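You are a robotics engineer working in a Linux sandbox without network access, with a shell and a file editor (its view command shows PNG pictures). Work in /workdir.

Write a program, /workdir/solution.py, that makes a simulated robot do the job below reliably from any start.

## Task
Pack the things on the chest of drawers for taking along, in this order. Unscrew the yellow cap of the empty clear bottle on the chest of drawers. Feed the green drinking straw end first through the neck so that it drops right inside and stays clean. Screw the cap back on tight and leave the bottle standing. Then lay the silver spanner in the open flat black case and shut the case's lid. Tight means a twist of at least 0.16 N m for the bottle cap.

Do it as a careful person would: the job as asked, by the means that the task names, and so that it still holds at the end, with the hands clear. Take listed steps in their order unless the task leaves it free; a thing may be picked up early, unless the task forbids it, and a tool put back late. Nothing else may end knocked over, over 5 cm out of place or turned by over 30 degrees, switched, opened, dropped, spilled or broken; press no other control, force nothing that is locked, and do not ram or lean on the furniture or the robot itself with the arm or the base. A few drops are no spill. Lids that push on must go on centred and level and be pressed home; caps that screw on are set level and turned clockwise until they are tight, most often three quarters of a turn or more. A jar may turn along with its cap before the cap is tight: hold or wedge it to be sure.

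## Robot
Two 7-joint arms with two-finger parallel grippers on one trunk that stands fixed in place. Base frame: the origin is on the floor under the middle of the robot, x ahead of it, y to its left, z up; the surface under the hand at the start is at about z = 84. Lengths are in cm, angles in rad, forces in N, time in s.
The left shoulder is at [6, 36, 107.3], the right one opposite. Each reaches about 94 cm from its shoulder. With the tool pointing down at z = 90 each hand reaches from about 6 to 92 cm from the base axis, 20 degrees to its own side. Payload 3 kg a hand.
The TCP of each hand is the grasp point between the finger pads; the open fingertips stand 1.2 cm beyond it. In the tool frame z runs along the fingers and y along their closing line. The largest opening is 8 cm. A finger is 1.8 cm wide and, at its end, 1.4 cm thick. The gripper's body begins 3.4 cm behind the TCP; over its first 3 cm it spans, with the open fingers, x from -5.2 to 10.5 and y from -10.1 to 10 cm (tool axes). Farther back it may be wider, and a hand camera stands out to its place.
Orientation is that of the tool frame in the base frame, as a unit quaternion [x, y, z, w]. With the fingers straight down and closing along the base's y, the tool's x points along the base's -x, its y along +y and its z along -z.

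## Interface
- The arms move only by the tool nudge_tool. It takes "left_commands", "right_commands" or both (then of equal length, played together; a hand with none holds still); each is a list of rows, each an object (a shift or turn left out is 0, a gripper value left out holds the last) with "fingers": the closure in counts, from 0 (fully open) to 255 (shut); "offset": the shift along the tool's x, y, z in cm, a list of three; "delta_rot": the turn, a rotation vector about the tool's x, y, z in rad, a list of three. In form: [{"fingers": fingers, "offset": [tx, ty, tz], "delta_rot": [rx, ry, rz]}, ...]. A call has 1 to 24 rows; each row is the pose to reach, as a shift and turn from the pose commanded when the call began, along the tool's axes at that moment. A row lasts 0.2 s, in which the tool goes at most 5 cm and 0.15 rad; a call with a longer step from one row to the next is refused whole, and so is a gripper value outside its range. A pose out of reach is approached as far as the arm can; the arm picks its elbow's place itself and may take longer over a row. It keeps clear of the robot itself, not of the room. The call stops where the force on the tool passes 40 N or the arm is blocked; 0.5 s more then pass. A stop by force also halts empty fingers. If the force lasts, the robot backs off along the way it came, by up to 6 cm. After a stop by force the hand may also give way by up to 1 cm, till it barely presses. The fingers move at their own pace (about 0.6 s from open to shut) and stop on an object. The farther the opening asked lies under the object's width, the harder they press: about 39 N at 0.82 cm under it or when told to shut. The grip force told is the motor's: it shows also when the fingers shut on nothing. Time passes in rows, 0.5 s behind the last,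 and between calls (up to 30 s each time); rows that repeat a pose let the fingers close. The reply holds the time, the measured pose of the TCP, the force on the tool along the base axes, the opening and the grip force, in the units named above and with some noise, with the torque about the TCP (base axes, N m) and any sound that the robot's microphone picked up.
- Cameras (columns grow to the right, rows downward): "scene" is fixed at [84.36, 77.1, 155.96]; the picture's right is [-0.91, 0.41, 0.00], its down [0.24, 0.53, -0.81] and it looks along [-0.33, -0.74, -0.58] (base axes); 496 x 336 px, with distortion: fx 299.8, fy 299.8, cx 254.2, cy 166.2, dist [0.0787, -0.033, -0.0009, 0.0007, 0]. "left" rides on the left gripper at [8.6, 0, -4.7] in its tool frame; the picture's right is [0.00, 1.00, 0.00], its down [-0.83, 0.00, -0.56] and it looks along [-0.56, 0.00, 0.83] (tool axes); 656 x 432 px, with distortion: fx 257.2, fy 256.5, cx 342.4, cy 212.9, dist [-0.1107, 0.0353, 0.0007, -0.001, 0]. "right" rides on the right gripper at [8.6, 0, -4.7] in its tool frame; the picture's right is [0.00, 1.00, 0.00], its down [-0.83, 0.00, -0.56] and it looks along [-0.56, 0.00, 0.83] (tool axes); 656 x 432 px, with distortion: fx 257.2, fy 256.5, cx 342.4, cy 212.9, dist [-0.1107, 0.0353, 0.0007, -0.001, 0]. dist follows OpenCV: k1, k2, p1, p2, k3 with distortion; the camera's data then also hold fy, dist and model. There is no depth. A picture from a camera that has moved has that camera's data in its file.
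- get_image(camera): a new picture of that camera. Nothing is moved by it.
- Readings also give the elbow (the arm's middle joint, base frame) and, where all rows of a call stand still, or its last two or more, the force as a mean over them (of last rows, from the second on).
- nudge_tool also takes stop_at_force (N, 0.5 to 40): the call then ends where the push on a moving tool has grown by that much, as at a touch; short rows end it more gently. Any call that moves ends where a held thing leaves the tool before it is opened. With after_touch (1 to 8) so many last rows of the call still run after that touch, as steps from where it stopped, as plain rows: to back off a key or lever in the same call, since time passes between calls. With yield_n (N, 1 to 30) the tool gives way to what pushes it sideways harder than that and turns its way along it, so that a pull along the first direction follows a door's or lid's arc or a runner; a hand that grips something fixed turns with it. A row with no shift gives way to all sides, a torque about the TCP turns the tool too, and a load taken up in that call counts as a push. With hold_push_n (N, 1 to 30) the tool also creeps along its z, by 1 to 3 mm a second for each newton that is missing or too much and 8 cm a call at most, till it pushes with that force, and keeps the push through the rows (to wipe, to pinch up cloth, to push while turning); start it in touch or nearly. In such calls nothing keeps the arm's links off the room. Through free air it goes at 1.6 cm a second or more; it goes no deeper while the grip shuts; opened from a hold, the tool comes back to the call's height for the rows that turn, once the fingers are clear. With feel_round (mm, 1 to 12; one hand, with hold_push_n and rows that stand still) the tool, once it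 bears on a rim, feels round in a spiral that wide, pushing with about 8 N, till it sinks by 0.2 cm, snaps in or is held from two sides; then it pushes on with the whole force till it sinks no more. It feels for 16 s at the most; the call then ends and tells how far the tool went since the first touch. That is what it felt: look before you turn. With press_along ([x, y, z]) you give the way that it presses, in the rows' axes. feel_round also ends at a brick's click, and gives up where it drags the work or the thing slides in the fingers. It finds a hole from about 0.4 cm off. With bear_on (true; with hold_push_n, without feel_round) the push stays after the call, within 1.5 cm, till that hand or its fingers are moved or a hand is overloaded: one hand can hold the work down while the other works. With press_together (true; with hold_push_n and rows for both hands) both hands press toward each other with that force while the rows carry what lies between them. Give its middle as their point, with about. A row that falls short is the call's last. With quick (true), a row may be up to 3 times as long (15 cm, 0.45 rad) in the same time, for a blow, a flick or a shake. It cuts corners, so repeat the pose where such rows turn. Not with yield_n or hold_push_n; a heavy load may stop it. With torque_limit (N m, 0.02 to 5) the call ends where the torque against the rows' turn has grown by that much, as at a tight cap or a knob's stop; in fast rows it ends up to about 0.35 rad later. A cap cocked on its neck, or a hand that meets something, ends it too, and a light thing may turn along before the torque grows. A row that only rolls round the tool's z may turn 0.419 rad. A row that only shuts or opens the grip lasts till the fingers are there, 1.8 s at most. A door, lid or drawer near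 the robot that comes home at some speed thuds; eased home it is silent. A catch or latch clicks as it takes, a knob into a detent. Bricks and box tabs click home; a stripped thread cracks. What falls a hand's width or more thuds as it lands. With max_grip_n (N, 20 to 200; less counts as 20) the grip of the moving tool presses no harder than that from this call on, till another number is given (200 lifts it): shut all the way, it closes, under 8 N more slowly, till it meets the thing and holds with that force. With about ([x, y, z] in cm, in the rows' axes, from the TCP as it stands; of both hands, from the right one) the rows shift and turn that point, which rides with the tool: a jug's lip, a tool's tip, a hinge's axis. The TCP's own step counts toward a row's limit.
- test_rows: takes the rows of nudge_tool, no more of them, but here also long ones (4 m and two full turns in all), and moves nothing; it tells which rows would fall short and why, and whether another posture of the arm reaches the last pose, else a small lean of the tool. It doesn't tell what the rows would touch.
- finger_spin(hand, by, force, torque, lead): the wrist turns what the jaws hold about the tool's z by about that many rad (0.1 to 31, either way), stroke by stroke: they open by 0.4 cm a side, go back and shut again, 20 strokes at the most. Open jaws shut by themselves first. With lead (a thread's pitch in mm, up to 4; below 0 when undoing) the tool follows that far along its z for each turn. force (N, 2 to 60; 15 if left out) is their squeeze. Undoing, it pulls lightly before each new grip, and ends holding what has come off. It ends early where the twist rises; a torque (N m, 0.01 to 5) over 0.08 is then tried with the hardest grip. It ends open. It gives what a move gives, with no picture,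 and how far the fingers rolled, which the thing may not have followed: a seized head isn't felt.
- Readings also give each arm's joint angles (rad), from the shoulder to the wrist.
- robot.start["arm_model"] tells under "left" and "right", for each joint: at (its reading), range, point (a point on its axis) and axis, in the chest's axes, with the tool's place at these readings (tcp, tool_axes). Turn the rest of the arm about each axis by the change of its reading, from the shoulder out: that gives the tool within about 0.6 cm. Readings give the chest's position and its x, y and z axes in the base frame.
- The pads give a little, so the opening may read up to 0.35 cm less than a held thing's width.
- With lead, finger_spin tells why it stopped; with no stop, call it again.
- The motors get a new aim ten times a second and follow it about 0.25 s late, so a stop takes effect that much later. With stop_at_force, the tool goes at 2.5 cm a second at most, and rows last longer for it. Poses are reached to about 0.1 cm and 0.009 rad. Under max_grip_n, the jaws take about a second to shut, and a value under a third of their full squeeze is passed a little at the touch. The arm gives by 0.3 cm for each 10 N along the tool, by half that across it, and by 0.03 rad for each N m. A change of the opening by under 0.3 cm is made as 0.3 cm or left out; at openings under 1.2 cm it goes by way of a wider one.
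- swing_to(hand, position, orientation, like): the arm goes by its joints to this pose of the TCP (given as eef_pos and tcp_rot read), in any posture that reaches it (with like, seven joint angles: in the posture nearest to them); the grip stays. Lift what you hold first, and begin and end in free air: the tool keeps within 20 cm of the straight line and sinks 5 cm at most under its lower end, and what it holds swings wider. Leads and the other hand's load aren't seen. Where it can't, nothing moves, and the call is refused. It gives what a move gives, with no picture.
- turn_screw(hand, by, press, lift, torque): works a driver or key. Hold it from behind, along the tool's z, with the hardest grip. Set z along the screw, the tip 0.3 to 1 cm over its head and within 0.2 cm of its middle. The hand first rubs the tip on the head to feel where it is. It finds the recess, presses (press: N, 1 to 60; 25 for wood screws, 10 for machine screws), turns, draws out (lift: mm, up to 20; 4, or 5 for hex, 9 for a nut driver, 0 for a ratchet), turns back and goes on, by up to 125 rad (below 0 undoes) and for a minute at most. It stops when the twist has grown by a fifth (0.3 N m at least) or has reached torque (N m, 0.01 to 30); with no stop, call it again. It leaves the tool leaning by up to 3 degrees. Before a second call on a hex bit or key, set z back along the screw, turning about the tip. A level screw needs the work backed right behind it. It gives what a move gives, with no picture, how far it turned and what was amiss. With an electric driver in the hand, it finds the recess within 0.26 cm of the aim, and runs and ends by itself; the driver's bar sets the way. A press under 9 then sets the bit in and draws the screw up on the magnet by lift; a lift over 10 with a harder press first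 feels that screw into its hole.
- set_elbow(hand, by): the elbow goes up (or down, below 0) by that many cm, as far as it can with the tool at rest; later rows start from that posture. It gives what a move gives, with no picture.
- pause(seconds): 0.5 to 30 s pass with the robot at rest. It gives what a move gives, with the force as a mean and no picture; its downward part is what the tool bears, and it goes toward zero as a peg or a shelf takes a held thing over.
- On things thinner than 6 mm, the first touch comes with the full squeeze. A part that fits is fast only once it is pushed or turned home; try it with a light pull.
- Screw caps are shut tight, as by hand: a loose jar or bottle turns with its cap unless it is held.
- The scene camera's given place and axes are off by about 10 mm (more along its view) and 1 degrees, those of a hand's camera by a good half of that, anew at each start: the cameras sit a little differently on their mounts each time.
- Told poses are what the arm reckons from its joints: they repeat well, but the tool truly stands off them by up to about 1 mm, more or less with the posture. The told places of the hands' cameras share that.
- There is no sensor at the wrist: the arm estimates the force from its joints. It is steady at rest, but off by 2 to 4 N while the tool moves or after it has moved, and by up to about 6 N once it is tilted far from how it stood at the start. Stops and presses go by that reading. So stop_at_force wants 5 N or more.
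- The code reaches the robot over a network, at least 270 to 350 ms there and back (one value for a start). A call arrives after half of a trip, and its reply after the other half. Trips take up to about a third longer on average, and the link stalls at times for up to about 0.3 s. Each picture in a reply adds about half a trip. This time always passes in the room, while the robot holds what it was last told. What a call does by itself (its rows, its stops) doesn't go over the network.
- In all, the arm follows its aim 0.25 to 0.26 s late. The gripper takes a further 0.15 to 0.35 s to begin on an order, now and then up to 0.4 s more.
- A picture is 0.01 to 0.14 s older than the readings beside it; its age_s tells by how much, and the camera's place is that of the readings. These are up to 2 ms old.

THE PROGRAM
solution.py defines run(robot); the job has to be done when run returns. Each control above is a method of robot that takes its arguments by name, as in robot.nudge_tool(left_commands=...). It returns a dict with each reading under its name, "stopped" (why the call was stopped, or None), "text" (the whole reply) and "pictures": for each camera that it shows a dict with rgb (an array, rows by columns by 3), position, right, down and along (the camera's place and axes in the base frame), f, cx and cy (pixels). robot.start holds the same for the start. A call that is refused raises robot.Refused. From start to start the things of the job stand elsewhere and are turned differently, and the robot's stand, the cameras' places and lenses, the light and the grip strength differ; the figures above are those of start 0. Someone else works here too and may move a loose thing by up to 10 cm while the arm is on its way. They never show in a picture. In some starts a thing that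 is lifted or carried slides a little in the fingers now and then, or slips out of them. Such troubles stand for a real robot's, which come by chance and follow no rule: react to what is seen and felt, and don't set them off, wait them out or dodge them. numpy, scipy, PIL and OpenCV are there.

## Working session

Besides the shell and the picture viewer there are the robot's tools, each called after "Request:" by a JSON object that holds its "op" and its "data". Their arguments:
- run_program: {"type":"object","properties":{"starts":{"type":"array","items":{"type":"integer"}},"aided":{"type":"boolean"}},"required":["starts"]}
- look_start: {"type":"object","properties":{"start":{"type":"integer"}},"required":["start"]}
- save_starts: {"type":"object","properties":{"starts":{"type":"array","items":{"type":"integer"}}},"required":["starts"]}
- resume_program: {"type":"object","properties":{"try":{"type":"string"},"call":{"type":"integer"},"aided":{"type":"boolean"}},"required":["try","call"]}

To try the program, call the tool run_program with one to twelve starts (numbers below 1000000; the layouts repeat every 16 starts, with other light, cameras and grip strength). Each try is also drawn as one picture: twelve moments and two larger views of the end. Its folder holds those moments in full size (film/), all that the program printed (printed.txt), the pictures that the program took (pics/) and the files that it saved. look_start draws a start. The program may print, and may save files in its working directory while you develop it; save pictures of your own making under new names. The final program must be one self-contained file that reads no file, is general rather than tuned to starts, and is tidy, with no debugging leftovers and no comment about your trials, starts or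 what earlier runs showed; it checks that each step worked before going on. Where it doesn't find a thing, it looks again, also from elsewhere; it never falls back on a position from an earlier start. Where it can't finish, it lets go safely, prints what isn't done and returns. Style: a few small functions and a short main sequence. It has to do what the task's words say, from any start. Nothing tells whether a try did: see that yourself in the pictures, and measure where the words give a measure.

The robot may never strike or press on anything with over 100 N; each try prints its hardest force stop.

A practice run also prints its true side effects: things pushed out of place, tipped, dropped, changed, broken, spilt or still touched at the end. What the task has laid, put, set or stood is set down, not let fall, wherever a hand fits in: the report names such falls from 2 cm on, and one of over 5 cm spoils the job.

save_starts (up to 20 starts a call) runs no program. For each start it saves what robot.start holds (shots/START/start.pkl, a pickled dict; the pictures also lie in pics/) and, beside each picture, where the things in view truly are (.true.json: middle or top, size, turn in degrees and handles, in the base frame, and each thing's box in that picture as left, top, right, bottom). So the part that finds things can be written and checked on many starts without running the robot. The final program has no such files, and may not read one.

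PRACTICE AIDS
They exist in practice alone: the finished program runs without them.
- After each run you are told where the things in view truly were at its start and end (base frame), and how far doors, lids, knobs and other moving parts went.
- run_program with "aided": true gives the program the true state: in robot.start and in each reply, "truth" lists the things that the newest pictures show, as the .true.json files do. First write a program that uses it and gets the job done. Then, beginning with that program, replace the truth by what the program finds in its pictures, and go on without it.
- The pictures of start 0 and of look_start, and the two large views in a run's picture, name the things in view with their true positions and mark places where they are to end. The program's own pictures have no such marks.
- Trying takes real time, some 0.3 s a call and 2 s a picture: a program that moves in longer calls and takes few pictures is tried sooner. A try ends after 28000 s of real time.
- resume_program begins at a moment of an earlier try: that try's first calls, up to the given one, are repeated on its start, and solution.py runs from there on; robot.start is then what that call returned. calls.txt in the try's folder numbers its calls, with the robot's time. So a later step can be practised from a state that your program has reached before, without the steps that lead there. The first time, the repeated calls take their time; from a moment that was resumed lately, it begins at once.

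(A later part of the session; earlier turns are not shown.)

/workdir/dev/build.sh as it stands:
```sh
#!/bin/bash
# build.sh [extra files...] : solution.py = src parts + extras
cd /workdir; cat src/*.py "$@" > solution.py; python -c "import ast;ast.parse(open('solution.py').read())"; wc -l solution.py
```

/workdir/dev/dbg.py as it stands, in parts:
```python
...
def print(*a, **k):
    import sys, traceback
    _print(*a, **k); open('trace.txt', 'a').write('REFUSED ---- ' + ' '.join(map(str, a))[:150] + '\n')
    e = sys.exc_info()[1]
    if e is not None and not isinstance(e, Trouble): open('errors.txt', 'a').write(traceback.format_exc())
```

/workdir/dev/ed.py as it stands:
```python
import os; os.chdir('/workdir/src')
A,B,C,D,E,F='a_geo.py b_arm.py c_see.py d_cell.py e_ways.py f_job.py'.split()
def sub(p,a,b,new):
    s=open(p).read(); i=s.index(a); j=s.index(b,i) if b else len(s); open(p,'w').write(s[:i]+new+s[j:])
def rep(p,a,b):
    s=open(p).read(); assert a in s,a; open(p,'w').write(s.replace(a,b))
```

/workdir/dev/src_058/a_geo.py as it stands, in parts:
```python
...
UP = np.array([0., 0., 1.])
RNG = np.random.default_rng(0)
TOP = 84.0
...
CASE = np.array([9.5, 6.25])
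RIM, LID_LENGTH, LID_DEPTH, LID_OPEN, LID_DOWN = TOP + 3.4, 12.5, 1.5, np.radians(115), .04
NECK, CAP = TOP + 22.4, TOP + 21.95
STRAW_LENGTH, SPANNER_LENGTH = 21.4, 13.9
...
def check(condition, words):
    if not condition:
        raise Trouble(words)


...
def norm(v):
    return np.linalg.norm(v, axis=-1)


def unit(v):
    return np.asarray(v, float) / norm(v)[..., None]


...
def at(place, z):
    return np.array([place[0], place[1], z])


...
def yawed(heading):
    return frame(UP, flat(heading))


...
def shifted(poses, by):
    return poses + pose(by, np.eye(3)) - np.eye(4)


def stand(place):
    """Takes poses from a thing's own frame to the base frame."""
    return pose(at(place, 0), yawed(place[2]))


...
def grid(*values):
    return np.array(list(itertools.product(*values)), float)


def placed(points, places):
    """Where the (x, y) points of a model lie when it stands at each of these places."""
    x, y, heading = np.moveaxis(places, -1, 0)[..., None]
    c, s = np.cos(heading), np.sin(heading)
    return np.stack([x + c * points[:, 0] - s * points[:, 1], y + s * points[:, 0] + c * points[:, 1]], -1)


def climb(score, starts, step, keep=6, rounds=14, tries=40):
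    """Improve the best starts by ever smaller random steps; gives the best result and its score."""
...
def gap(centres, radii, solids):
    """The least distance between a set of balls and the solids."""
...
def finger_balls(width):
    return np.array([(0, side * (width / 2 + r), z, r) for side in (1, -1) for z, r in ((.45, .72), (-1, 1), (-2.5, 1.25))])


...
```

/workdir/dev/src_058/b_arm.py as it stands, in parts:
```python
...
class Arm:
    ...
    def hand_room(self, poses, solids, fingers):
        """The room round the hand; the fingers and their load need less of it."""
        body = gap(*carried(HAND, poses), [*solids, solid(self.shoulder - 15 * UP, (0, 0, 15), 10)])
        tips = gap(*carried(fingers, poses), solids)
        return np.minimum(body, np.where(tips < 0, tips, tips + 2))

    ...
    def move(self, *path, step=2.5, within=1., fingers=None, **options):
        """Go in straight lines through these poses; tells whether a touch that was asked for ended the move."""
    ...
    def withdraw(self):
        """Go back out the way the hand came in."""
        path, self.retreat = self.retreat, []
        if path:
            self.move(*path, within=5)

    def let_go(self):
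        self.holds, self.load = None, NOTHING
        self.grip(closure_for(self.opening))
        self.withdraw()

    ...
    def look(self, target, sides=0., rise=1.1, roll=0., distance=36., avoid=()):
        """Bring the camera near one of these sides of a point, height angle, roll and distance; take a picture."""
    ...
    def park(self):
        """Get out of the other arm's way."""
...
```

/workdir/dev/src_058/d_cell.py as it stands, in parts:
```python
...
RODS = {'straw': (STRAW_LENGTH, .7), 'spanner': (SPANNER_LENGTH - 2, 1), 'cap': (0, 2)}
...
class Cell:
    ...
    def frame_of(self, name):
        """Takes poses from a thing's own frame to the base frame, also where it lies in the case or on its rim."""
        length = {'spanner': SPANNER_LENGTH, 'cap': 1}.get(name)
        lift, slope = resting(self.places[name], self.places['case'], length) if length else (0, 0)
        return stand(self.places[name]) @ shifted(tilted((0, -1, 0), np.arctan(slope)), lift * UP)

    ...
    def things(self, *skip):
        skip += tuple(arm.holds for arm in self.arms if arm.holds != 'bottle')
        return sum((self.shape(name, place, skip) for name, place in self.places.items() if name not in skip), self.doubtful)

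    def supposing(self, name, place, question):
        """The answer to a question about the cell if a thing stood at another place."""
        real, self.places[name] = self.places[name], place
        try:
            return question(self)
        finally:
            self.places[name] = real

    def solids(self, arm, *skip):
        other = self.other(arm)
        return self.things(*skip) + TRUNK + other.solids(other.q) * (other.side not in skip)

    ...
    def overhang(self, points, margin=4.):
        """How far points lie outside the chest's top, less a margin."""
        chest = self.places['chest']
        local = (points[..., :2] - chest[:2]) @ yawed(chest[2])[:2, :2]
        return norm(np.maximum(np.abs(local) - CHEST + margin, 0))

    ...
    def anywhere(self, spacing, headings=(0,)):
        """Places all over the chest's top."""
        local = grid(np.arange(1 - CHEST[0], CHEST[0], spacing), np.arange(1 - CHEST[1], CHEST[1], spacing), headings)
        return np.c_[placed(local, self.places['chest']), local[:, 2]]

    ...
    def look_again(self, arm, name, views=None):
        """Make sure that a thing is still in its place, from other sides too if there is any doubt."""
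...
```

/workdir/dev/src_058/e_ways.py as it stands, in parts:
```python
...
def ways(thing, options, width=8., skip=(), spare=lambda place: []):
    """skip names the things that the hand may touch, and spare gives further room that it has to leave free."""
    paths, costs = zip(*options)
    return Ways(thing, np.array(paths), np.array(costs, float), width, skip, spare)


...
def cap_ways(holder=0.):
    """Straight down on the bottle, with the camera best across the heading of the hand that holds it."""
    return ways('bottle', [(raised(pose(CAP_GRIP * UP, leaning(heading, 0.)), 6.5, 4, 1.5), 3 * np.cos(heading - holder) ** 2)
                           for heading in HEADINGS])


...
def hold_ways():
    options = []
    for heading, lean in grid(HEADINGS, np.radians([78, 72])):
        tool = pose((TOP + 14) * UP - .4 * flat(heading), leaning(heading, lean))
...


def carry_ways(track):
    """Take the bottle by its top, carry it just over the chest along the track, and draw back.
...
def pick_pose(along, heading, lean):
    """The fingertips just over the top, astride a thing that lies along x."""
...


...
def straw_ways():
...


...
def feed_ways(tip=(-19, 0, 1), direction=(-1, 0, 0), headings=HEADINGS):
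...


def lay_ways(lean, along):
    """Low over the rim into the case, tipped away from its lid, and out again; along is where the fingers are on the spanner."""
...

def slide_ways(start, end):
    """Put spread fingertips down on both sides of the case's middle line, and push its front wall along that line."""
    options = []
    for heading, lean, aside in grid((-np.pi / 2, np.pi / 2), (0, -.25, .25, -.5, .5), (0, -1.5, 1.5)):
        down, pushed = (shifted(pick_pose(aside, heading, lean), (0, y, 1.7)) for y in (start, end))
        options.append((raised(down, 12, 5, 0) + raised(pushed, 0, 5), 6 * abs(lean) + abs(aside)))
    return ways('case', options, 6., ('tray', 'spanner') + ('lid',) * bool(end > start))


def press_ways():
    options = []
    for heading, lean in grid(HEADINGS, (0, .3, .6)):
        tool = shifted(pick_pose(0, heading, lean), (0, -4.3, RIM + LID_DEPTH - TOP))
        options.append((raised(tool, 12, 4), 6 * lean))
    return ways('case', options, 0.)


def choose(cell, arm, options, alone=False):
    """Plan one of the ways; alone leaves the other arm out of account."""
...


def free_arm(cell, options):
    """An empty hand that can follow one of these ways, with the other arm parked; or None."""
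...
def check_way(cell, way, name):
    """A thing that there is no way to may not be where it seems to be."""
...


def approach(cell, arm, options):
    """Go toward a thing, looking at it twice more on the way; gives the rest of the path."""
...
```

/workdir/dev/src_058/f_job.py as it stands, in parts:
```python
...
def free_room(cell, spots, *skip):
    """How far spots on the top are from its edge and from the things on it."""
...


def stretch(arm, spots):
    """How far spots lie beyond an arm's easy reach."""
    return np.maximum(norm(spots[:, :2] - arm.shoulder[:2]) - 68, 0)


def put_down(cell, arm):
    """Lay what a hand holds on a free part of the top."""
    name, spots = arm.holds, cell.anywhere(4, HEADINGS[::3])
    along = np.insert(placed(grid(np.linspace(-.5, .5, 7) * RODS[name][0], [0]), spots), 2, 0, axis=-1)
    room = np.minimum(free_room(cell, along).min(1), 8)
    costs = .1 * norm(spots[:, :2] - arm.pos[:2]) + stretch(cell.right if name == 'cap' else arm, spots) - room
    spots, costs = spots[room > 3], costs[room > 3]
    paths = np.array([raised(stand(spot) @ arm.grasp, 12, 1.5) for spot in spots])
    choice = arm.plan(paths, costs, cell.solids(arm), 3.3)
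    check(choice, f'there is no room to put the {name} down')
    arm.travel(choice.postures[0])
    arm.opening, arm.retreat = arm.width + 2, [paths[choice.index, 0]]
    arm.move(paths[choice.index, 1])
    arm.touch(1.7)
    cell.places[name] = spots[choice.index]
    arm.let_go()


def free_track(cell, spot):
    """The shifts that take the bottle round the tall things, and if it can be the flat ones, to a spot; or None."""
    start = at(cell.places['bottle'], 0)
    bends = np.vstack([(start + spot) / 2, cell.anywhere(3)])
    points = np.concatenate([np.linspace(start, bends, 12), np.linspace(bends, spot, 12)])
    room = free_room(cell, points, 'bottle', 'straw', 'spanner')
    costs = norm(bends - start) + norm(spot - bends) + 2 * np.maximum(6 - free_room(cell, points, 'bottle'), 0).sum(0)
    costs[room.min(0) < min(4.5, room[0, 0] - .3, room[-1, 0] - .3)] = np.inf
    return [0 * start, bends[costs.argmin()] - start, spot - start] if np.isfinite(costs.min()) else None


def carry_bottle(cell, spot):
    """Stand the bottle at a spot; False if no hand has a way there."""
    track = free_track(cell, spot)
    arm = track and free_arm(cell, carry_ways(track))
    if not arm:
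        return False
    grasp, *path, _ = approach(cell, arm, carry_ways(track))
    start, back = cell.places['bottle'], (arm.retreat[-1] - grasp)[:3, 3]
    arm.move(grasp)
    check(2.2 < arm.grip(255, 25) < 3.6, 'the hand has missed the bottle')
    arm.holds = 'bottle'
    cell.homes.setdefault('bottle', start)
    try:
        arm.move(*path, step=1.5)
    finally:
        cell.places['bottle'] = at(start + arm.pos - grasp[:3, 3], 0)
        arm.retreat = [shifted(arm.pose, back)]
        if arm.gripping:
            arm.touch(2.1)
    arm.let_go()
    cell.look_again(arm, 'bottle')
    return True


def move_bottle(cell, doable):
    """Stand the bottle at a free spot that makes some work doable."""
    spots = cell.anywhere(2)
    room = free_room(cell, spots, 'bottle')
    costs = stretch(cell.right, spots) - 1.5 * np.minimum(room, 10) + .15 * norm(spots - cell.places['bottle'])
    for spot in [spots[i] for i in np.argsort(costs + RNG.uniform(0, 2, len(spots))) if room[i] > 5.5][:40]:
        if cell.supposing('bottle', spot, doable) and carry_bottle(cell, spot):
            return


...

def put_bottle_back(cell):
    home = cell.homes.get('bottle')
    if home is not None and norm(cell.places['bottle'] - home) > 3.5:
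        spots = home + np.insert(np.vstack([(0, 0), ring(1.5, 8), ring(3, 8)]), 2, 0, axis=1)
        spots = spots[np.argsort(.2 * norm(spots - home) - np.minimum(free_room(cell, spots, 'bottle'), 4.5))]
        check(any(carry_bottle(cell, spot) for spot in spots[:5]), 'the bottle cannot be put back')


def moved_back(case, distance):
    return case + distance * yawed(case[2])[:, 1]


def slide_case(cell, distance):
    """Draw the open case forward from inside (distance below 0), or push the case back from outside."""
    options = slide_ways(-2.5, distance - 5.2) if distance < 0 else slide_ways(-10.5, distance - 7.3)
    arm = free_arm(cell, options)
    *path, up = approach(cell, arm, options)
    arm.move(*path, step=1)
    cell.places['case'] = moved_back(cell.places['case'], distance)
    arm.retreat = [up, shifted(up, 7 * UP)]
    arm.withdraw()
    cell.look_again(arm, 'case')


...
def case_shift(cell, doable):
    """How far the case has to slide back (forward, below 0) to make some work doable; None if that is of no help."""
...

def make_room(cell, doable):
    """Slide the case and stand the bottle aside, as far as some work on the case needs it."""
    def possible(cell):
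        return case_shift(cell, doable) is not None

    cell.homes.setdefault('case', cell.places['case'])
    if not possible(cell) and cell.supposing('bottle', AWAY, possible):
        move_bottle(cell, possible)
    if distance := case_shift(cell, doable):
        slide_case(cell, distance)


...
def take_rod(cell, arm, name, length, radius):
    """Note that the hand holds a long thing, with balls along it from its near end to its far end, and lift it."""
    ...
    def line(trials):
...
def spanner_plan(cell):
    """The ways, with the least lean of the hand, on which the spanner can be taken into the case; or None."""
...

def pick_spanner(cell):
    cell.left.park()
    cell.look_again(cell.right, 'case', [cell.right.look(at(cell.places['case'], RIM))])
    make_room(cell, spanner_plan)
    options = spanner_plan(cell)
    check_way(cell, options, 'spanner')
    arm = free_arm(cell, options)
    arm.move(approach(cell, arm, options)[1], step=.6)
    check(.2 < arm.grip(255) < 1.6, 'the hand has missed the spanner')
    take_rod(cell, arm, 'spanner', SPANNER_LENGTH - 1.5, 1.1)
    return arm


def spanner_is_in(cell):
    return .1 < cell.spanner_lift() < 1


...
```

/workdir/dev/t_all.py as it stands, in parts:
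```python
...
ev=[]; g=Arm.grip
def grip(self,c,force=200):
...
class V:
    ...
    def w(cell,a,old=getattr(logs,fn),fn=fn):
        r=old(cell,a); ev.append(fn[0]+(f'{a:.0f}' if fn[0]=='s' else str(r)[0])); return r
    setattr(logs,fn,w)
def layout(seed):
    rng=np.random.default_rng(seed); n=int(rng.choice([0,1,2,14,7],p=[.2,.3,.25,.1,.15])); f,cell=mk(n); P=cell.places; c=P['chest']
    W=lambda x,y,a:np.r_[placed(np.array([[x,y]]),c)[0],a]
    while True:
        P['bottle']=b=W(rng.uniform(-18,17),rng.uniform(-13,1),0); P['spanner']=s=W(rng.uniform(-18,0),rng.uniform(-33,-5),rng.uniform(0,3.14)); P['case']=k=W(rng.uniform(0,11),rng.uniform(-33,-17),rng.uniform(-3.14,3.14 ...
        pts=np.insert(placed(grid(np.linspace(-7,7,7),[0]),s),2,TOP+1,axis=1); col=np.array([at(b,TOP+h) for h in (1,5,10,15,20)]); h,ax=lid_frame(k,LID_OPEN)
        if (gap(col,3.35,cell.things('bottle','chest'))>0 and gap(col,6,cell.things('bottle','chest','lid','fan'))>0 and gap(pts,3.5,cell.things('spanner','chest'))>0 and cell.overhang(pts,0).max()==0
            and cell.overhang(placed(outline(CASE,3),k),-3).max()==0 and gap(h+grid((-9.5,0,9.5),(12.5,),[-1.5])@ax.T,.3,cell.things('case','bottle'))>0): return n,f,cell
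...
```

```bash
cd /workdir/dev && cat > t_why.py <<'E'
from t_all import *
for seed in eval(sys.argv[1]):
    n,f,cell=layout(seed); spots=cell.anywhere(2); t0=time.time()
    room=free_room(cell,spots,'bottle'); tall=free_room(cell,spots,'bottle','straw','spanner')
    d=norm(spots[:,:2]-cell.right.shoulder[:2]); ok=(d<80)&(tall>3.7)
    head=np.array([gap(at(s,CAP+8)[None],13.5,cell.things('bottle'))>0 for s in spots])
    res=[]
    for i in np.flatnonzero(ok&head):
        def q(cell):
            out=[]
            for arm,o in [(cell.right,cap_ways()),(cell.left,hold_ways()),(cell.left,feed_ways()),(cell.left,straw_ways())]:
                c=choose(cell,arm,o,alone=True); out.append(c.room if c else -1)
                if not c: break
            return out+[-2]*(4-len(out))
        res.append([room[i],tall[i],d[i],*cell.supposing('bottle',spots[i],q)])
    r=np.array(res).reshape(-1,7); w=r[:,3:].min(1)>1; w2=r[:,3:].min(1)>0
    print(seed,n,'cands',ok.sum(),(ok&head).sum(),'fail by',[(r[:,3+k]==-1).sum().item() for k in range(4)],'workable',w.sum(),w2.sum(),'rooms',np.sort(r[w,0])[::-1][:4].round(1),np.sort(r[w2,0])[::-1][:3].round(1),'tall',np.sort(r[w,1])[::-1][:2].round(1),'dmax',r[w,2].max(initial=0).round(),f'{time.time()-t0:.0f}s',flush=True)
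E
(timeout 550 python t_why.py "[10,28,66,74,82,98,158,194,196,206,192,232,76]" > w0.txt &  timeout 550 python t_why.py "[13,31,41,51,79,93,101,25,65,91,109,165]" > w1.txt; wait); cat w0.txt w1.txt
```

```text
10 7 cands 20 20 fail by [9, 8, 0, 0] workable 2 3 rooms [4.2 3.7] [4.2 3.7 0.4] tall [4.2 3.7] dmax 70.0 2s
28 7 cands 21 21 fail by [8, 2, 0, 0] workable 5 11 rooms [5.6 4.2 1.3 0.9] [5.6 5.2 4.7] tall [5.8 5.2] dmax 75.0 3s
66 7 cands 44 44 fail by [20, 15, 0, 0] workable 6 9 rooms [2.1 1.9 1.6 1.3] [4.2 3.  2.1] tall [6.7 6.6] dmax 75.0 4s
74 7 cands 4 4 fail by [4, 0, 0, 0] workable 0 0 rooms [] [] tall [] dmax 0.0 1s
82 7 cands 20 20 fail by [10, 10, 0, 0] workable 0 0 rooms [] [] tall [] dmax 0.0 1s
98 7 cands 48 48 fail by [22, 11, 0, 0] workable 6 15 rooms [5.  4.7 4.5 3.5] [5.  5.  4.7] tall [8.5 6.7] dmax 75.0 4s
158 7 cands 23 23 fail by [11, 9, 0, 0] workable 2 3 rooms [4.2 4.1] [4.2 4.1 2.7] tall [4.2 4.1] dmax 70.0 2s
194 7 cands 46 46 fail by [22, 5, 0, 0] workable 0 19 rooms [] [5.6 5.1 5. ] tall [] dmax 0.0 5s
196 7 cands 21 21 fail by [11, 3, 0, 0] workable 3 7 rooms [4.7 4.4 4.2] [4.7 4.4 4.2] tall [4.7 4.4] dmax 75.0 2s
206 7 cands 35 35 fail by [14, 14, 0, 0] workable 5 7 rooms [5.  4.8 4.7 4.2] [6.7 5.  4.8] tall [5.  4.8] dmax 75.0 3s
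192 2 cands 82 48 fail by [15, 0, 0, 13] workable 17 20 rooms [5.4 5.1 5.  4.7] [6.  5.4 5.1] tall [5.9 5.4] dmax 70.0 6s
232 2 cands 96 70 fail by [22, 0, 0, 14] workable 28 34 rooms [4.3 4.1 4.1 4. ] [6.6 5.4 5.3] tall [8.7 8.3] dmax 71.0 8s
76 14 cands 114 109 fail by [19, 0, 0, 1] workable 82 89 rooms [9.  8.8 8.6 7.5] [9.  8.8 8.8] tall [10.5 10.3] dmax 74.0 16s
13 7 cands 10 10 fail by [7, 3, 0, 0] workable 0 0 rooms [] [] tall [] dmax 0.0 1s
31 7 cands 44 44 fail by [20, 1, 0, 0] workable 16 23 rooms [5.2 5.  4.5 4.5] [5.2 5.  4.5] tall [7.9 7.5] dmax 75.0 5s
41 7 cands 55 55 fail by [28, 1, 0, 0] workable 18 26 rooms [5.2 4.9 4.2 4.2] [5.2 4.9 4.9] tall [7.9 7.4] dmax 75.0 6s
51 7 cands 16 16 fail by [8, 7, 0, 0] workable 0 1 rooms [] [4.2] tall [] dmax 0.0 2s
79 7 cands 46 46 fail by [19, 18, 0, 0] workable 6 9 rooms [3.1 1.6 1.2 0.8] [4.9 4.2 3.5] tall [6.8 6.7] dmax 75.0 4s
93 7 cands 39 39 fail by [19, 15, 0, 0] workable 2 5 rooms [4.5 4.2] [7.7 4.5 4.4] tall [4.5 4.2] dmax 70.0 3s
101 7 cands 16 16 fail by [10, 1, 0, 0] workable 3 5 rooms [4.2 4.2 4. ] [5.2 5.1 4.2] tall [4.2 4.2] dmax 75.0 1s
25 0 cands 106 46 fail by [6, 0, 0, 16] workable 18 24 rooms [4.7 4.5 4.4 4.3] [6.3 5.1 5. ] tall [5.2 5.2] dmax 74.0 6s
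65 0 cands 105 53 fail by [6, 1, 0, 16] workable 19 30 rooms [5.7 5.  5.  4.4] [6.7 5.7 5.3] tall [5.7 5.3] dmax 73.0 7s
91 1 cands 104 84 fail by [6, 0, 0, 9] workable 2 69 rooms [1.5 1.5] [7.5 7.2 7. ] tall [5.9 5. ] dmax 69.0 12s
109 2 cands 86 50 fail by [19, 0, 0, 14] workable 14 17 rooms [4.1 3.9 3.8 3.5] [4.1 3.9 3.8] tall [7.  6.6] dmax 70.0 5s
165 1 cands 100 74 fail by [8, 0, 0, 11] workable 50 55 rooms [5.9 5.8 5.8 5.6] [5.9 5.8 5.8] tall [7.9 7.6] dmax 69.0 10s
```

```bash
cd /workdir/dev && python - <<'E'
from ed import *
sub(F,'def move_bottle(','def put_bottle_back(','''def bottle_spots(cell, doable):
    """Free spots for the bottle that make some work doable, the best first."""
    spots = cell.anywhere(2)
    room = free_room(cell, spots, 'bottle')
    costs = stretch(cell.right, spots) - 1.5 * np.minimum(room, 10) + 5 * (room < 5.5) + .15 * norm(spots - cell.places['bottle'])
    spots = [spots[i] for i in np.argsort(costs + RNG.uniform(0, 2, len(spots))) if room[i] > 4][:200]
    return (spot for spot in spots if cell.supposing('bottle', spot, doable))


def move_bottle(cell, doable):
    return any(carry_bottle(cell, spot) for spot in itertools.islice(bottle_spots(cell, doable), 25))


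def bottle_workable(cell, room=.2):
    """Whether both hands can do the rest of their work on the bottle, with this much room to spare."""
    needs = [(cell.right, cap_ways()), (cell.left, hold_ways())]
    if not cell.fed:
        needs += [(cell.left, feed_ways()), (cell.left, straw_ways())][:1 if cell.left.holds == 'straw' else 2]
    return gap(at(cell.places['bottle'], CAP + 8)[None], 13.5, cell.things('bottle')) > 0 and all(
        (choice := choose(cell, arm, options, alone=True)) and choice.room > room for arm, options in needs)


def make_workable(cell):
    """Stand the bottle elsewhere if the hands cannot work on it where it is."""
    if cell.work_spot is not None and norm(cell.places['bottle'] - cell.work_spot) < 1.5:
        return
    if not any(bottle_workable(cell, 1) for _ in range(2)):
        if cell.left.holds == 'straw':
            put_down(cell, cell.left)
        elif cell.left.holds:
            cell.left.let_go()
        if not move_bottle(cell, partial(bottle_workable, room=1)) and not bottle_workable(cell):
            slide_case(cell, case_shift(cell, lambda cell: any(map(len, bottle_spots(cell, bottle_workable)))))
            move_bottle(cell, bottle_workable)
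    cell.work_spot = cell.places['bottle']


''')
rep(F,'''    options = slide_ways(-2.5, distance - 5.2)''','''    if not distance:
        return
    cell.homes.setdefault('case', cell.places['case'])
    options = slide_ways(-2.5, distance - 5.2)''')
rep(F,'''    if distance := case_shift(cell, doable):
        slide_case(cell, distance)
''','''    slide_case(cell, case_shift(cell, doable))
''')
rep('../dev/t_all.py',"r=old(cell,a); ev.append(","r=old(cell,a); np.any(a) and ev.append(")
E
cd /workdir; dev/build.sh; cd dev; head -5 logs.py; grep -h FAIL a0.txt a1.txt | cut -d' ' -f1 | tr '\n' ',' > fails.txt; cat fails.txt; F=$(cat fails.txt); (timeout 570 python t_all.py "[$F][::2]" > b0.txt & timeout 570 python t_all.py "[$F][1::2]" > b1.txt; wait); cat b0.txt b1.txt | cut -c1-150
```

```text
1733 solution.py
import pickle,glob,sys
sys.path.insert(0,'/workdir/dev')
exec(''.join(open(f).read() for f in sorted(glob.glob('/workdir/src/*.py'))))
np.set_printoptions(precision=2,suppress=True,linewidth=200)
def readlog(run):
10,28,66,74,76,82,98,130,158,166,186,192,194,196,206,208,218,220,232,13,25,31,41,51,65,79,91,93,101,109,117,125,129,131,137,143,147,165,183,197,205,209,215,217,223,10 7 ok 88s cF <unscrew_cap: no hand can get at the bottle> cF <unscrew_cap: no hand can get at the bottle> cF <unscrew_cap: no hand can get at the bo
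66 7 FAIL 60s cT cF cT <lay_spanner: no hand can get at the case> <Not done: lay_spanner, put_case_back, lower_lid, latch_lid, [38.2  0. ] b [15 -4] s
76 14 FAIL 83s cF <unscrew_cap: no hand can get at the bottle> cF <unscrew_cap: no hand can get at the bottle> cF <unscrew_cap: no hand can get at the
98 7 ok 11s cT
158 7 ok 34s cF <unscrew_cap: no hand can get at the bottle> cF <unscrew_cap: no hand can get at the bottle> cF s-4 cT s3
186 2 FAIL 63s cT <lay_spanner: no hand can get at the spanner> <Not done: lay_spanner, put_case_back, lower_lid, latch_lid, [0. 0.] b [ 4 -1] s [ -5 
194 7 ok 22s cF cT <feed_straw: there is no free way for the left arm> cT
206 7 ok 9s cT
218 7 ok 81s cT <unscrew_cap: no hand can get at the bottle> cT <lay_spanner: no hand can get at the spanner>
232 2 ok 12s cT s-4 s3
25 0 ok 15s cT s-4 s3
41 7 ok 9s cT s-4 s3
65 0 ok 14s cF cT s-4 s3
28 7 ok 12s cT
74 7 ok 21s s-4 cT s3
82 7 ok 26s s-4 cT s3
130 1 FAIL 48s cT <lay_spanner: no hand can get at the spanner> <Not done: lay_spanner, put_case_back, lower_lid, latch_lid, [0. 0.] b [-18  -7] s [ -
166 2 FAIL 72s cT <lay_spanner: no hand can get at the spanner> <Not done: lay_spanner, put_case_back, lower_lid, latch_lid, [0. 0.] b [-3  1] s [-12 
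192 2 ok 9s cT
196 7 ok 11s cT s-4 s3
208 7 ok 21s s-4 cT s3
220 7 ok 19s s-4 cT s3
13 7 FAIL 78s s-4 <unscrew_cap: no hand can get at the bottle> cF <unscrew_cap: no hand can get at the bottle> cF <unscrew_cap: no hand can get at the
31 7 ok 8s cT s-4 s3
51 7 ok 12s cT
79 7 FAIL 72s cT <unscrew_cap: no hand can get at the bottle> cT <lay_spanner: no hand can get at the spanner> cT <lay_spanner: no hand can get at the
93 7 ok 14s cT s3
109 2 ok 12s cT s-6 s5
```

```bash
cd /workdir/dev && cat > t_why2.py <<'E'
from t_all import *
for seed in eval(sys.argv[1]):
    n,f,cell=layout(seed); t0=time.time(); out=[]
    for spot in itertools.islice(bottle_spots(cell,bottle_workable),4):
        tr=free_track(cell,spot)
        out.append('notrack' if not tr else ''.join('y' if choose(cell,a,carry_ways(tr),alone=True) else 'n' for a in cell.arms)+'/'+''.join('y' if cell.supposing('bottle',spot,lambda c:choose(cell,a,carry_ways([np.zeros(3)]),alone=True)) else 'n' for a in cell.arms))
    print(seed,n,out,'grasp only',[bool(choose(cell,a,carry_ways([np.zeros(3)]),alone=True)) for a in cell.arms],free_room(cell,cell.places['bottle'],'bottle').round(1),f'{time.time()-t0:.0f}s',flush=True)
E
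python t_why2.py "[10,76,165,13,158,147,65,194]"; python t_draw.py "[10,76,165,13,158,147,66,79,218,131,91,101]"
```

```text
10 7 ['notrack'] grasp only [True, False] 6.4 4s
76 14 ['notrack', 'notrack', 'notrack', 'notrack'] grasp only [True, True] 4.5 1s
165 1 ['notrack', 'notrack', 'notrack', 'notrack'] grasp only [True, True] 4.2 1s
13 7 [] grasp only [True, False] 5.5 3s
158 7 ['notrack', 'notrack'] grasp only [True, False] 5.6 4s
147 7 ['notrack', 'notrack', 'notrack', 'notrack'] grasp only [True, False] 6.9 1s
65 0 ['yy/yy', 'notrack', 'yy/yy', 'yy/yy'] grasp only [True, True] 6.5 3s
194 7 ['notrack', 'yn/yy', 'notrack', 'notrack'] grasp only [True, False] 6.1 1s
```

View /workdir/dev/s.png

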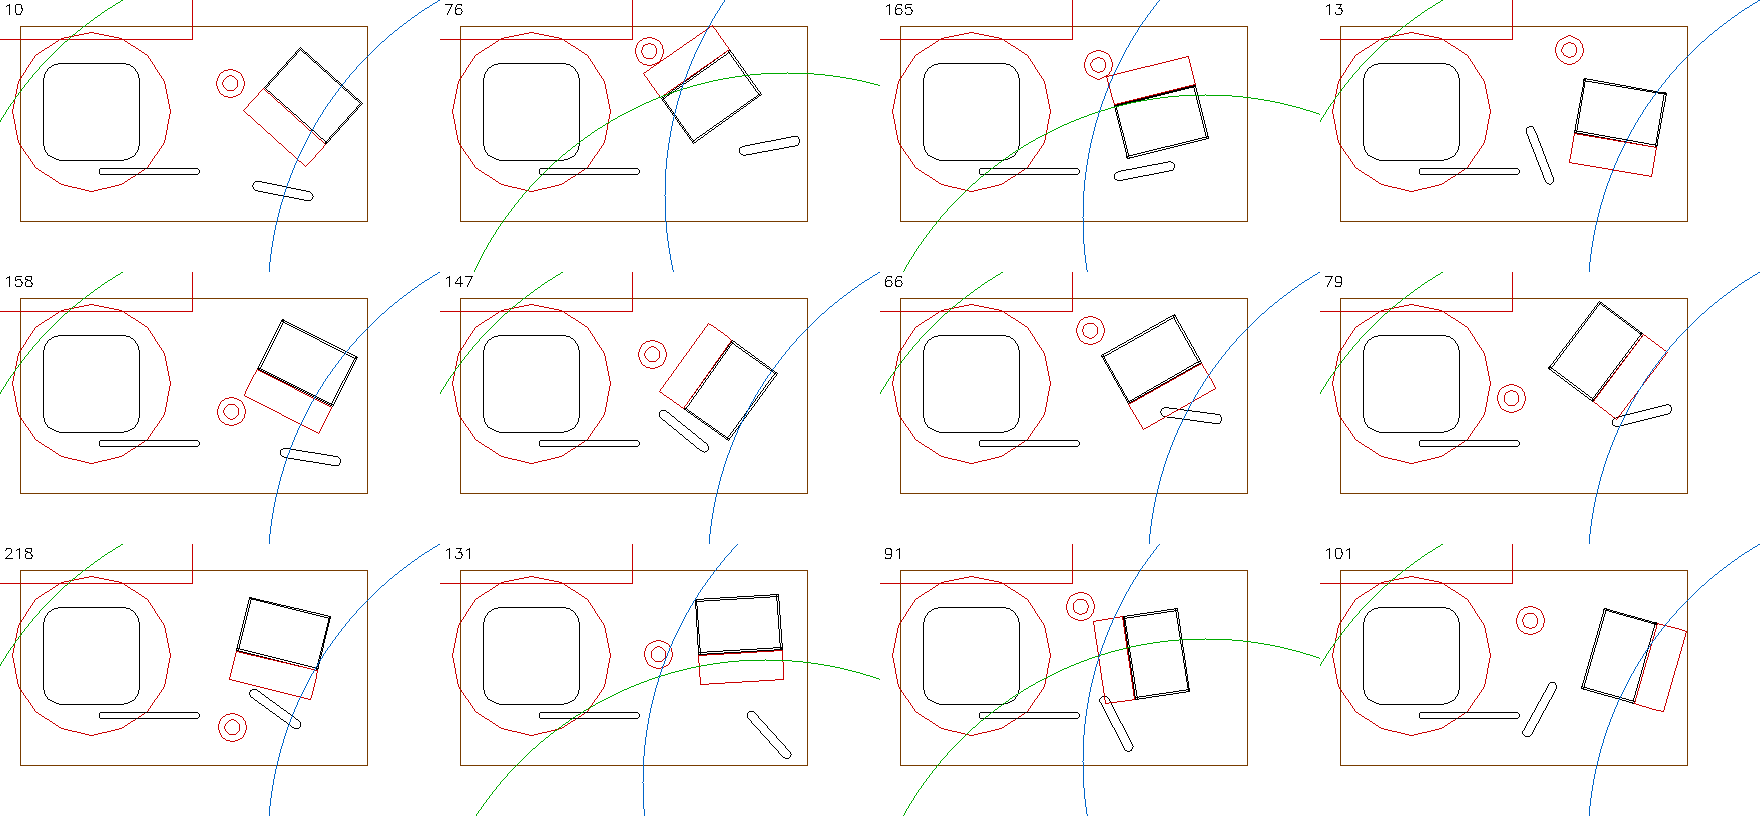

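```bash
cd /workdir/dev && python - <<'E'
from ed import *
sub(F,'def free_track(','def carry_bottle(','''def free_track(cell, spot):
    """The shifts that take the bottle round the tall things, and if it can be the flat ones, to a spot; or None."""
    start, barred = at(cell.places['bottle'], 0), 1e4

    def score(bends):
        knots = [start, bends[:, :3], bends[:, 3:], spot]
        points = np.concatenate([np.linspace(a, b, 12) for a, b in zip(knots, knots[1:])])
        room, nearness = free_room(cell, points, 'bottle', 'straw', 'spanner'), np.maximum(6 - free_room(cell, points, 'bottle'), 0)
        costs = (norm(np.diff(points, axis=0)) * (1 + nearness[1:])).sum(0)
        return -costs - barred * (room.min(0) < min(4.5, room[0, 0] - .3, room[-1, 0] - .3))

    trials = np.vstack([np.linspace(start, spot, 4)[1:3], RNG.choice(cell.anywhere(2), 3000)]).reshape(-1, 6)
    bends, value = climb(score, trials, (4, 4, 0) * 2, keep=3, rounds=8)
    return [point - start for point in (start, bends[:3], bends[3:], spot)] if value > -barred else None


''')
sub(E,'def slide_ways(','def press_ways(','''def slide_ways(thing, start, end):
    """Put spread fingertips down on both sides of the line across a thing's middle, and push it along that line."""
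    height, skip = (0, ()) if thing == 'spanner' else (1.7, ('tray', 'lid') if end > start else ('tray',))
    options = []
    for heading, lean, aside in grid((-np.pi / 2, np.pi / 2), np.linspace(-.75, .75, 7), (0, -1.5, 1.5)):
        down, pushed = (shifted(pick_pose(aside, heading, lean), (0, y, height)) for y in (start, end))
        back = UP if height else unit(UP / 2 - down[:3, 2])
        path = [shifted(down, 12 * back), shifted(down, 5 * back), down, pushed, shifted(pushed, 5 * UP)]
        options.append((path, 6 * abs(lean) + abs(aside)))
    return ways(thing, options, 6., (*skip, 'spanner'))


''')
sub(F,'def moved_back(','def make_room(','''def moved_back(place, distance):
    return place + distance * yawed(place[2])[:, 1]


def slide(cell, options, distance):
    arm = free_arm(cell, options)
    *path, up = approach(cell, arm, options)
    arm.move(*path, step=1)
    cell.places[options.thing] = moved_back(cell.places[options.thing], distance)
    arm.retreat = [up, shifted(up, 7 * UP)]
    arm.withdraw()
    cell.look_again(arm, options.thing)


def slide_case(cell, distance):
    """Draw the open case forward from inside (distance below 0), or push the case back from outside."""
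    if distance:
        cell.homes.setdefault('case', cell.places['case'])
        start, end = (-2.5, distance - 5.2) if distance < 0 else (-10.5, distance - 7.3)
        slide(cell, slide_ways('case', start, end), distance)


def case_can_slide(cell, distance):
    case, leading = cell.places['case'], [(-CASE[1], 1)] if distance < 0 else [(7, 1), (10.5, 8), (13, 14)]
    swept = [(x * CASE[0], y + share * distance, TOP + z, 1) for y, z in leading
             for x, share in grid(np.linspace(-1, 1, 15), np.linspace(.2, 1, 7))]
    return not cell.overhang(moved_back(case, distance), 5) and gap(swept @ stand(case)[:3].T, .5, cell.things('case')) > 0


def case_shift(cell, doable):
    """How far the case has to slide back (forward, below 0) to make some work doable; None if that is of no help."""
    for distance in (0, -4, -6, -7.5, -9, 3, 6):
        if (not distance or case_can_slide(cell, distance)) and cell.supposing('case', moved_back(cell.places['case'], distance), doable):
            return distance
    return None


''')
sub(F,'def pick_spanner(','def spanner_is_in(','''def rake_spanner(cell):
    """Push a spanner that cannot be taken where it lies to a freer place."""
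    distances = np.array([-14, -11, -8, -5, 5, 8, 11, 14])
    places = moved_back(cell.places['spanner'], distances[:, None])
    room = rod_room(cell, 'spanner', places)
    for distance in distances[[i for i in np.argsort(-room) if room[i] > 2]]:
        options = slide_ways('spanner', -2.8 * np.sign(distance), distance - 1.4 * np.sign(distance))
        if free_arm(cell, options):
            return slide(cell, options, distance)


def pick_spanner(cell):
    cell.left.park()
    cell.look_again(cell.right, 'case', [cell.right.look(at(cell.places['case'], RIM))])
    make_room(cell, spanner_plan)
    options = spanner_plan(cell)
    if not options:
        rake_spanner(cell)
        options = spanner_plan(cell)
    arm = options and free_arm(cell, options)
    check_way(cell, arm, 'spanner')
    arm.move(approach(cell, arm, options)[1], step=.6)
    check(.2 < arm.grip(255) < 1.6, 'the hand has missed the spanner')
    take_rod(cell, arm, 'spanner', SPANNER_LENGTH - 1.5, 1.1)
    return arm


''')
rep(F,'''def stretch(''','''def rod_room(cell, name, places):
    """The free room all along a loose thing, if it lay at these places."""
    points = np.insert(placed(grid(np.linspace(-.5, .5, 7) * RODS[name][0], [0]), places), 2, 0, axis=-1)
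    return np.minimum(free_room(cell, points, name).min(1), 8)


def stretch(''')
rep(F,'''    along = np.insert(placed(grid(np.linspace(-.5, .5, 7) * RODS[name][0], [0]), spots), 2, 0, axis=-1)
    room = np.minimum(free_room(cell, along).min(1), 8)
''','''    room = rod_room(cell, name, spots)
''')
rep('../dev/t_all.py',"def layout(",'''def w2(cell,o,d,old=logs.slide):
    if o.thing=='spanner': ev.append(f'rake{d}')
    return old(cell,o,d)
logs.slide=w2
def layout(''')
E
F=$(cat fails.txt); (timeout 1500 python t_all.py "[$F][::2]" > b0.txt & timeout 1500 python t_all.py "[$F][1::2]" > b1.txt; wait); cat b0.txt b1.txt | cut -c1-190
```

```text
Still running in the background as job /tmp/bash_jobs.1000/55eaffeed50f (pid 11332).
```

```bash
cd /workdir/dev; cat b0.txt b1.txt | sed 's/no hand can get at the/NOHAND/g' | cut -c1-170; cat /tmp/bash_jobs.1000/55eaffeed50f/stderr | tail -5
```

```text
10 7 ok 11s cT
      (row short) left [ 34.  47. 108.]
      (row short) left [ 34.  47. 108.]
      (row short) left [ 34.  47. 108.]
66 7 FAIL 35s cT <lay_spanner: NOHAND bottle> cT <lay_spanner: NOHAND case> <Not done: lay_spanner, put_case_back, lower_lid, latch_lid, [34.9  0. ] b [15 -4] s [ -5 -27 
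76 14 ok 10s cF cT s-4 s3
98 7 ok 11s cT
158 7 ok 10s cT
186 2 FAIL 81s cT <lay_spanner: NOHAND spanner> <Not done: lay_spanner, put_case_back, lower_lid, latch_lid, [0. 0.] b [ 4 -1] s [ -5 -16 217] c [  3 -25  34]
194 7 ok 13s cT
206 7 ok 12s cT
218 7 ok 82s cT <lay_spanner: NOHAND spanner> cT
232 2 ok 12s cT s-4 s3
25 0 ok 15s cT s-4 s3
41 7 ok 9s cT s-4 s3
65 0 ok 10s cT s-4 s3
91 1 ok 17s cF cT
101 7 ok 14s cT
117 7 ok 12s cT
129 1 FAIL 40s cT <lay_spanner: NOHAND spanner> <Not done: lay_spanner, put_case_back, lower_lid, latch_lid, [0. 0.] b [ -8 -10] s [ -1 -32 159] c [ 10 -21 148]
137 7 ok 19s cT
147 7 ok 13s cT s-4 s3
      (row short) left [60. 33. 87.]
      (row short) left [60. 33. 87.]
183 7 ok 28s s-4 cT <feed_straw: there is no free way for the left arm> cT s3
205 7 ok 10s cT
215 7 ok 13s cT
223 7 FAIL 76s <unscrew_cap: NOHAND case> <Not done: unscrew_cap, feed_straw, screw_cap_on, put_bottle [0. 0.] b [14 -5] s [-10 -24  37] c [ 10 -27  73]
28 7 ok 11s cT
74 7 ok 19s s-4 cT s3
82 7 ok 20s s-4 cT s3
130 1 FAIL 48s cT <lay_spanner: NOHAND spanner> <Not done: lay_spanner, put_case_back, lower_lid, latch_lid, [0. 0.] b [-18  -7] s [ -4 -13  76] c [ 11 -25  37]
166 2 FAIL 66s cT rake-5 <lay_spanner: NOHAND spanner> <Not done: lay_spanner, put_case_back, lower_lid, latch_lid, [0. 0.] b [-3  1] s [-12 -24  81] c [ 10 -27  81]
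192 2 ok 11s cF cT
196 7 ok 12s cT s-4 s3
208 7 ok 22s s-4 cT s3
220 7 ok 26s s-4 cT s3
13 7 ok 34s s-4 cT <unscrew_cap: NOHAND bottle> cT cF <put_bottle_back: the bottle cannot be put back> cF <put_bottle_back: the bottle cannot be put back> cF <put_bottle_
31 7 ok 10s cT s-4 s3
51 7 ok 17s cT
79 7 FAIL 92s cT <unscrew_cap: NOHAND bottle> cT <lay_spanner: NOHAND spanner> cT <lay_spanner: NOHAND spanner> cT <lay_spanner: NOHAND spanner> cT <lay_spanner: NOHAND s
93 7 ok 15s cT s3
109 2 ok 12s cT s-6 s5
125 7 FAIL 184s <unscrew_cap: NOHAND bottle> <Not done: unscrew_cap, feed_straw, screw_cap_on, put_bottle [0. 0.] b [14 -9] s [-12 -26 100] c [  1 -25 106]
131 2 ok 8s cT
143 1 ok 13s cT rake-5
165 1 ok 5s cT
197 7 ok 10s cT
209 1 FAIL 69s cT <lay_spanner: NOHAND spanner> <Not done: lay_spanner, put_case_back, lower_lid, latch_lid, [2.3 0. ] b [-14 -13] s [ -9 -29 139] c [  2 -22 142]
217 7 ok 64s s-4 cT <screw_cap_on: there is no free way for the left arm> cT s3
```

```bash
cd /workdir/dev && cat > t_why3.py <<'E'
from t_all import *
for seed in eval(sys.argv[1]):
    n,f,cell=layout(seed); del cell.places['straw']
    distances = np.array([-14, -11, -8, -5, 5, 8, 11, 14]); places = moved_back(cell.places['spanner'], distances[:, None]); room = rod_room(cell, 'spanner', places); out=[]
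    for d,r,p in zip(distances,room,places):
        if r>1:
            o=slide_ways('spanner', -2.8 * np.sign(d), d - 1.4 * np.sign(d)); P=cell.frame_of('spanner')@o.paths
            hr=cell.right.hand_room(P,cell.solids(cell.right,'spanner','left'),finger_balls(6)); b=hr.min(1).argmax()
            out.append(f"\n   {d} r{r:.0f} hand{hr[b].round(1)} "+''.join('y' if choose(cell,a,o,alone=True) else 'n' for a in cell.arms)+' plan '+str(bool(cell.supposing('spanner',p,spanner_plan))))
    print(seed,n,'lay', [''.join('y' if choose(cell,a,lay_ways(l,0),alone=True) else 'n' for a in cell.arms) for l in (0,-.3,.3,-.6,.6,-.9,.9)],*out,flush=True)
E
(python t_why3.py "[186,129,130]" > w0.txt & python t_why3.py "[166,209,66]" > w1.txt; wait); cat w0.txt w1.txt; python t_draw.py "[186,129,130,166,209,66,223,125]"
```

```text
186 2 lay ['ny', 'yy', 'yy', 'yy', 'yy', 'nn', 'nn'] 
   -14 r4 hand[ 1.5  0.4 -1.7  1.2  3.7] nn plan True 
   -11 r6 hand[ 1.5  0.4 -1.7  1.2  4.5] nn plan False 
   -8 r7 hand[ 1.5  0.4 -1.7  1.2  2.6] nn plan False 
   -5 r4 hand[ 1.5  0.4 -1.7 -1.2  1. ] nn plan False 
   8 r2 hand[ 3.  -1.9 -2.   0.4  3.1] nn plan False 
   11 r2 hand[ 1.7 -1.7 -0.3 -1.7 -0.8] nn plan False 
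   14 r2 hand[ 1.7 -0.  -1.3  0.3  2.4] nn plan False
129 1 lay ['ny', 'ny', 'ny', 'ny', 'ny', 'nn', 'nn']
130 1 lay ['ny', 'ny', 'ny', 'yy', 'yy', 'nn', 'nn'] 
   5 r7 hand[ 0.8 -0.8 -0.4 -1.3 -1.3] nn plan False 
   8 r4 hand[ 0.8 -0.8 -0.4 -1.8 -1. ] nn plan True
166 2 lay ['nn', 'ny', 'ny', 'ny', 'ny', 'nn', 'nn'] 
   -14 r2 hand[13.   6.1  1.2 -1.5 -0.4] nn plan False 
   -8 r2 hand[13.6  6.8  2.3  0.2  0. ] nn plan False 
   -5 r5 hand[13.1  6.2  1.3  1.2  2.5] yy plan False 
   5 r2 hand[6.5 2.6 2.4 2.4 7.4] yy plan True
209 1 lay ['ny', 'yy', 'yy', 'yy', 'ny', 'nn', 'nn'] 
   -5 r1 hand[ 8.7  1.9 -1.  -1.5 -0.5] nn plan False 
   5 r2 hand[ 5.1 -0.1 -0.8 -0.3  1.4] nn plan False
66 7 lay ['yn', 'yn', 'yn', 'nn', 'nn', 'nn', 'nn'] 
   5 r4 hand[ 2.1 -0.8 -0.   0.2  2.6] nn plan True 
   8 r4 hand[ 2.1 -0.8 -0.   0.3  4.8] nn plan True 
   11 r2 hand[ 2.1 -0.8 -0.   2.1  6. ] nn plan False
```

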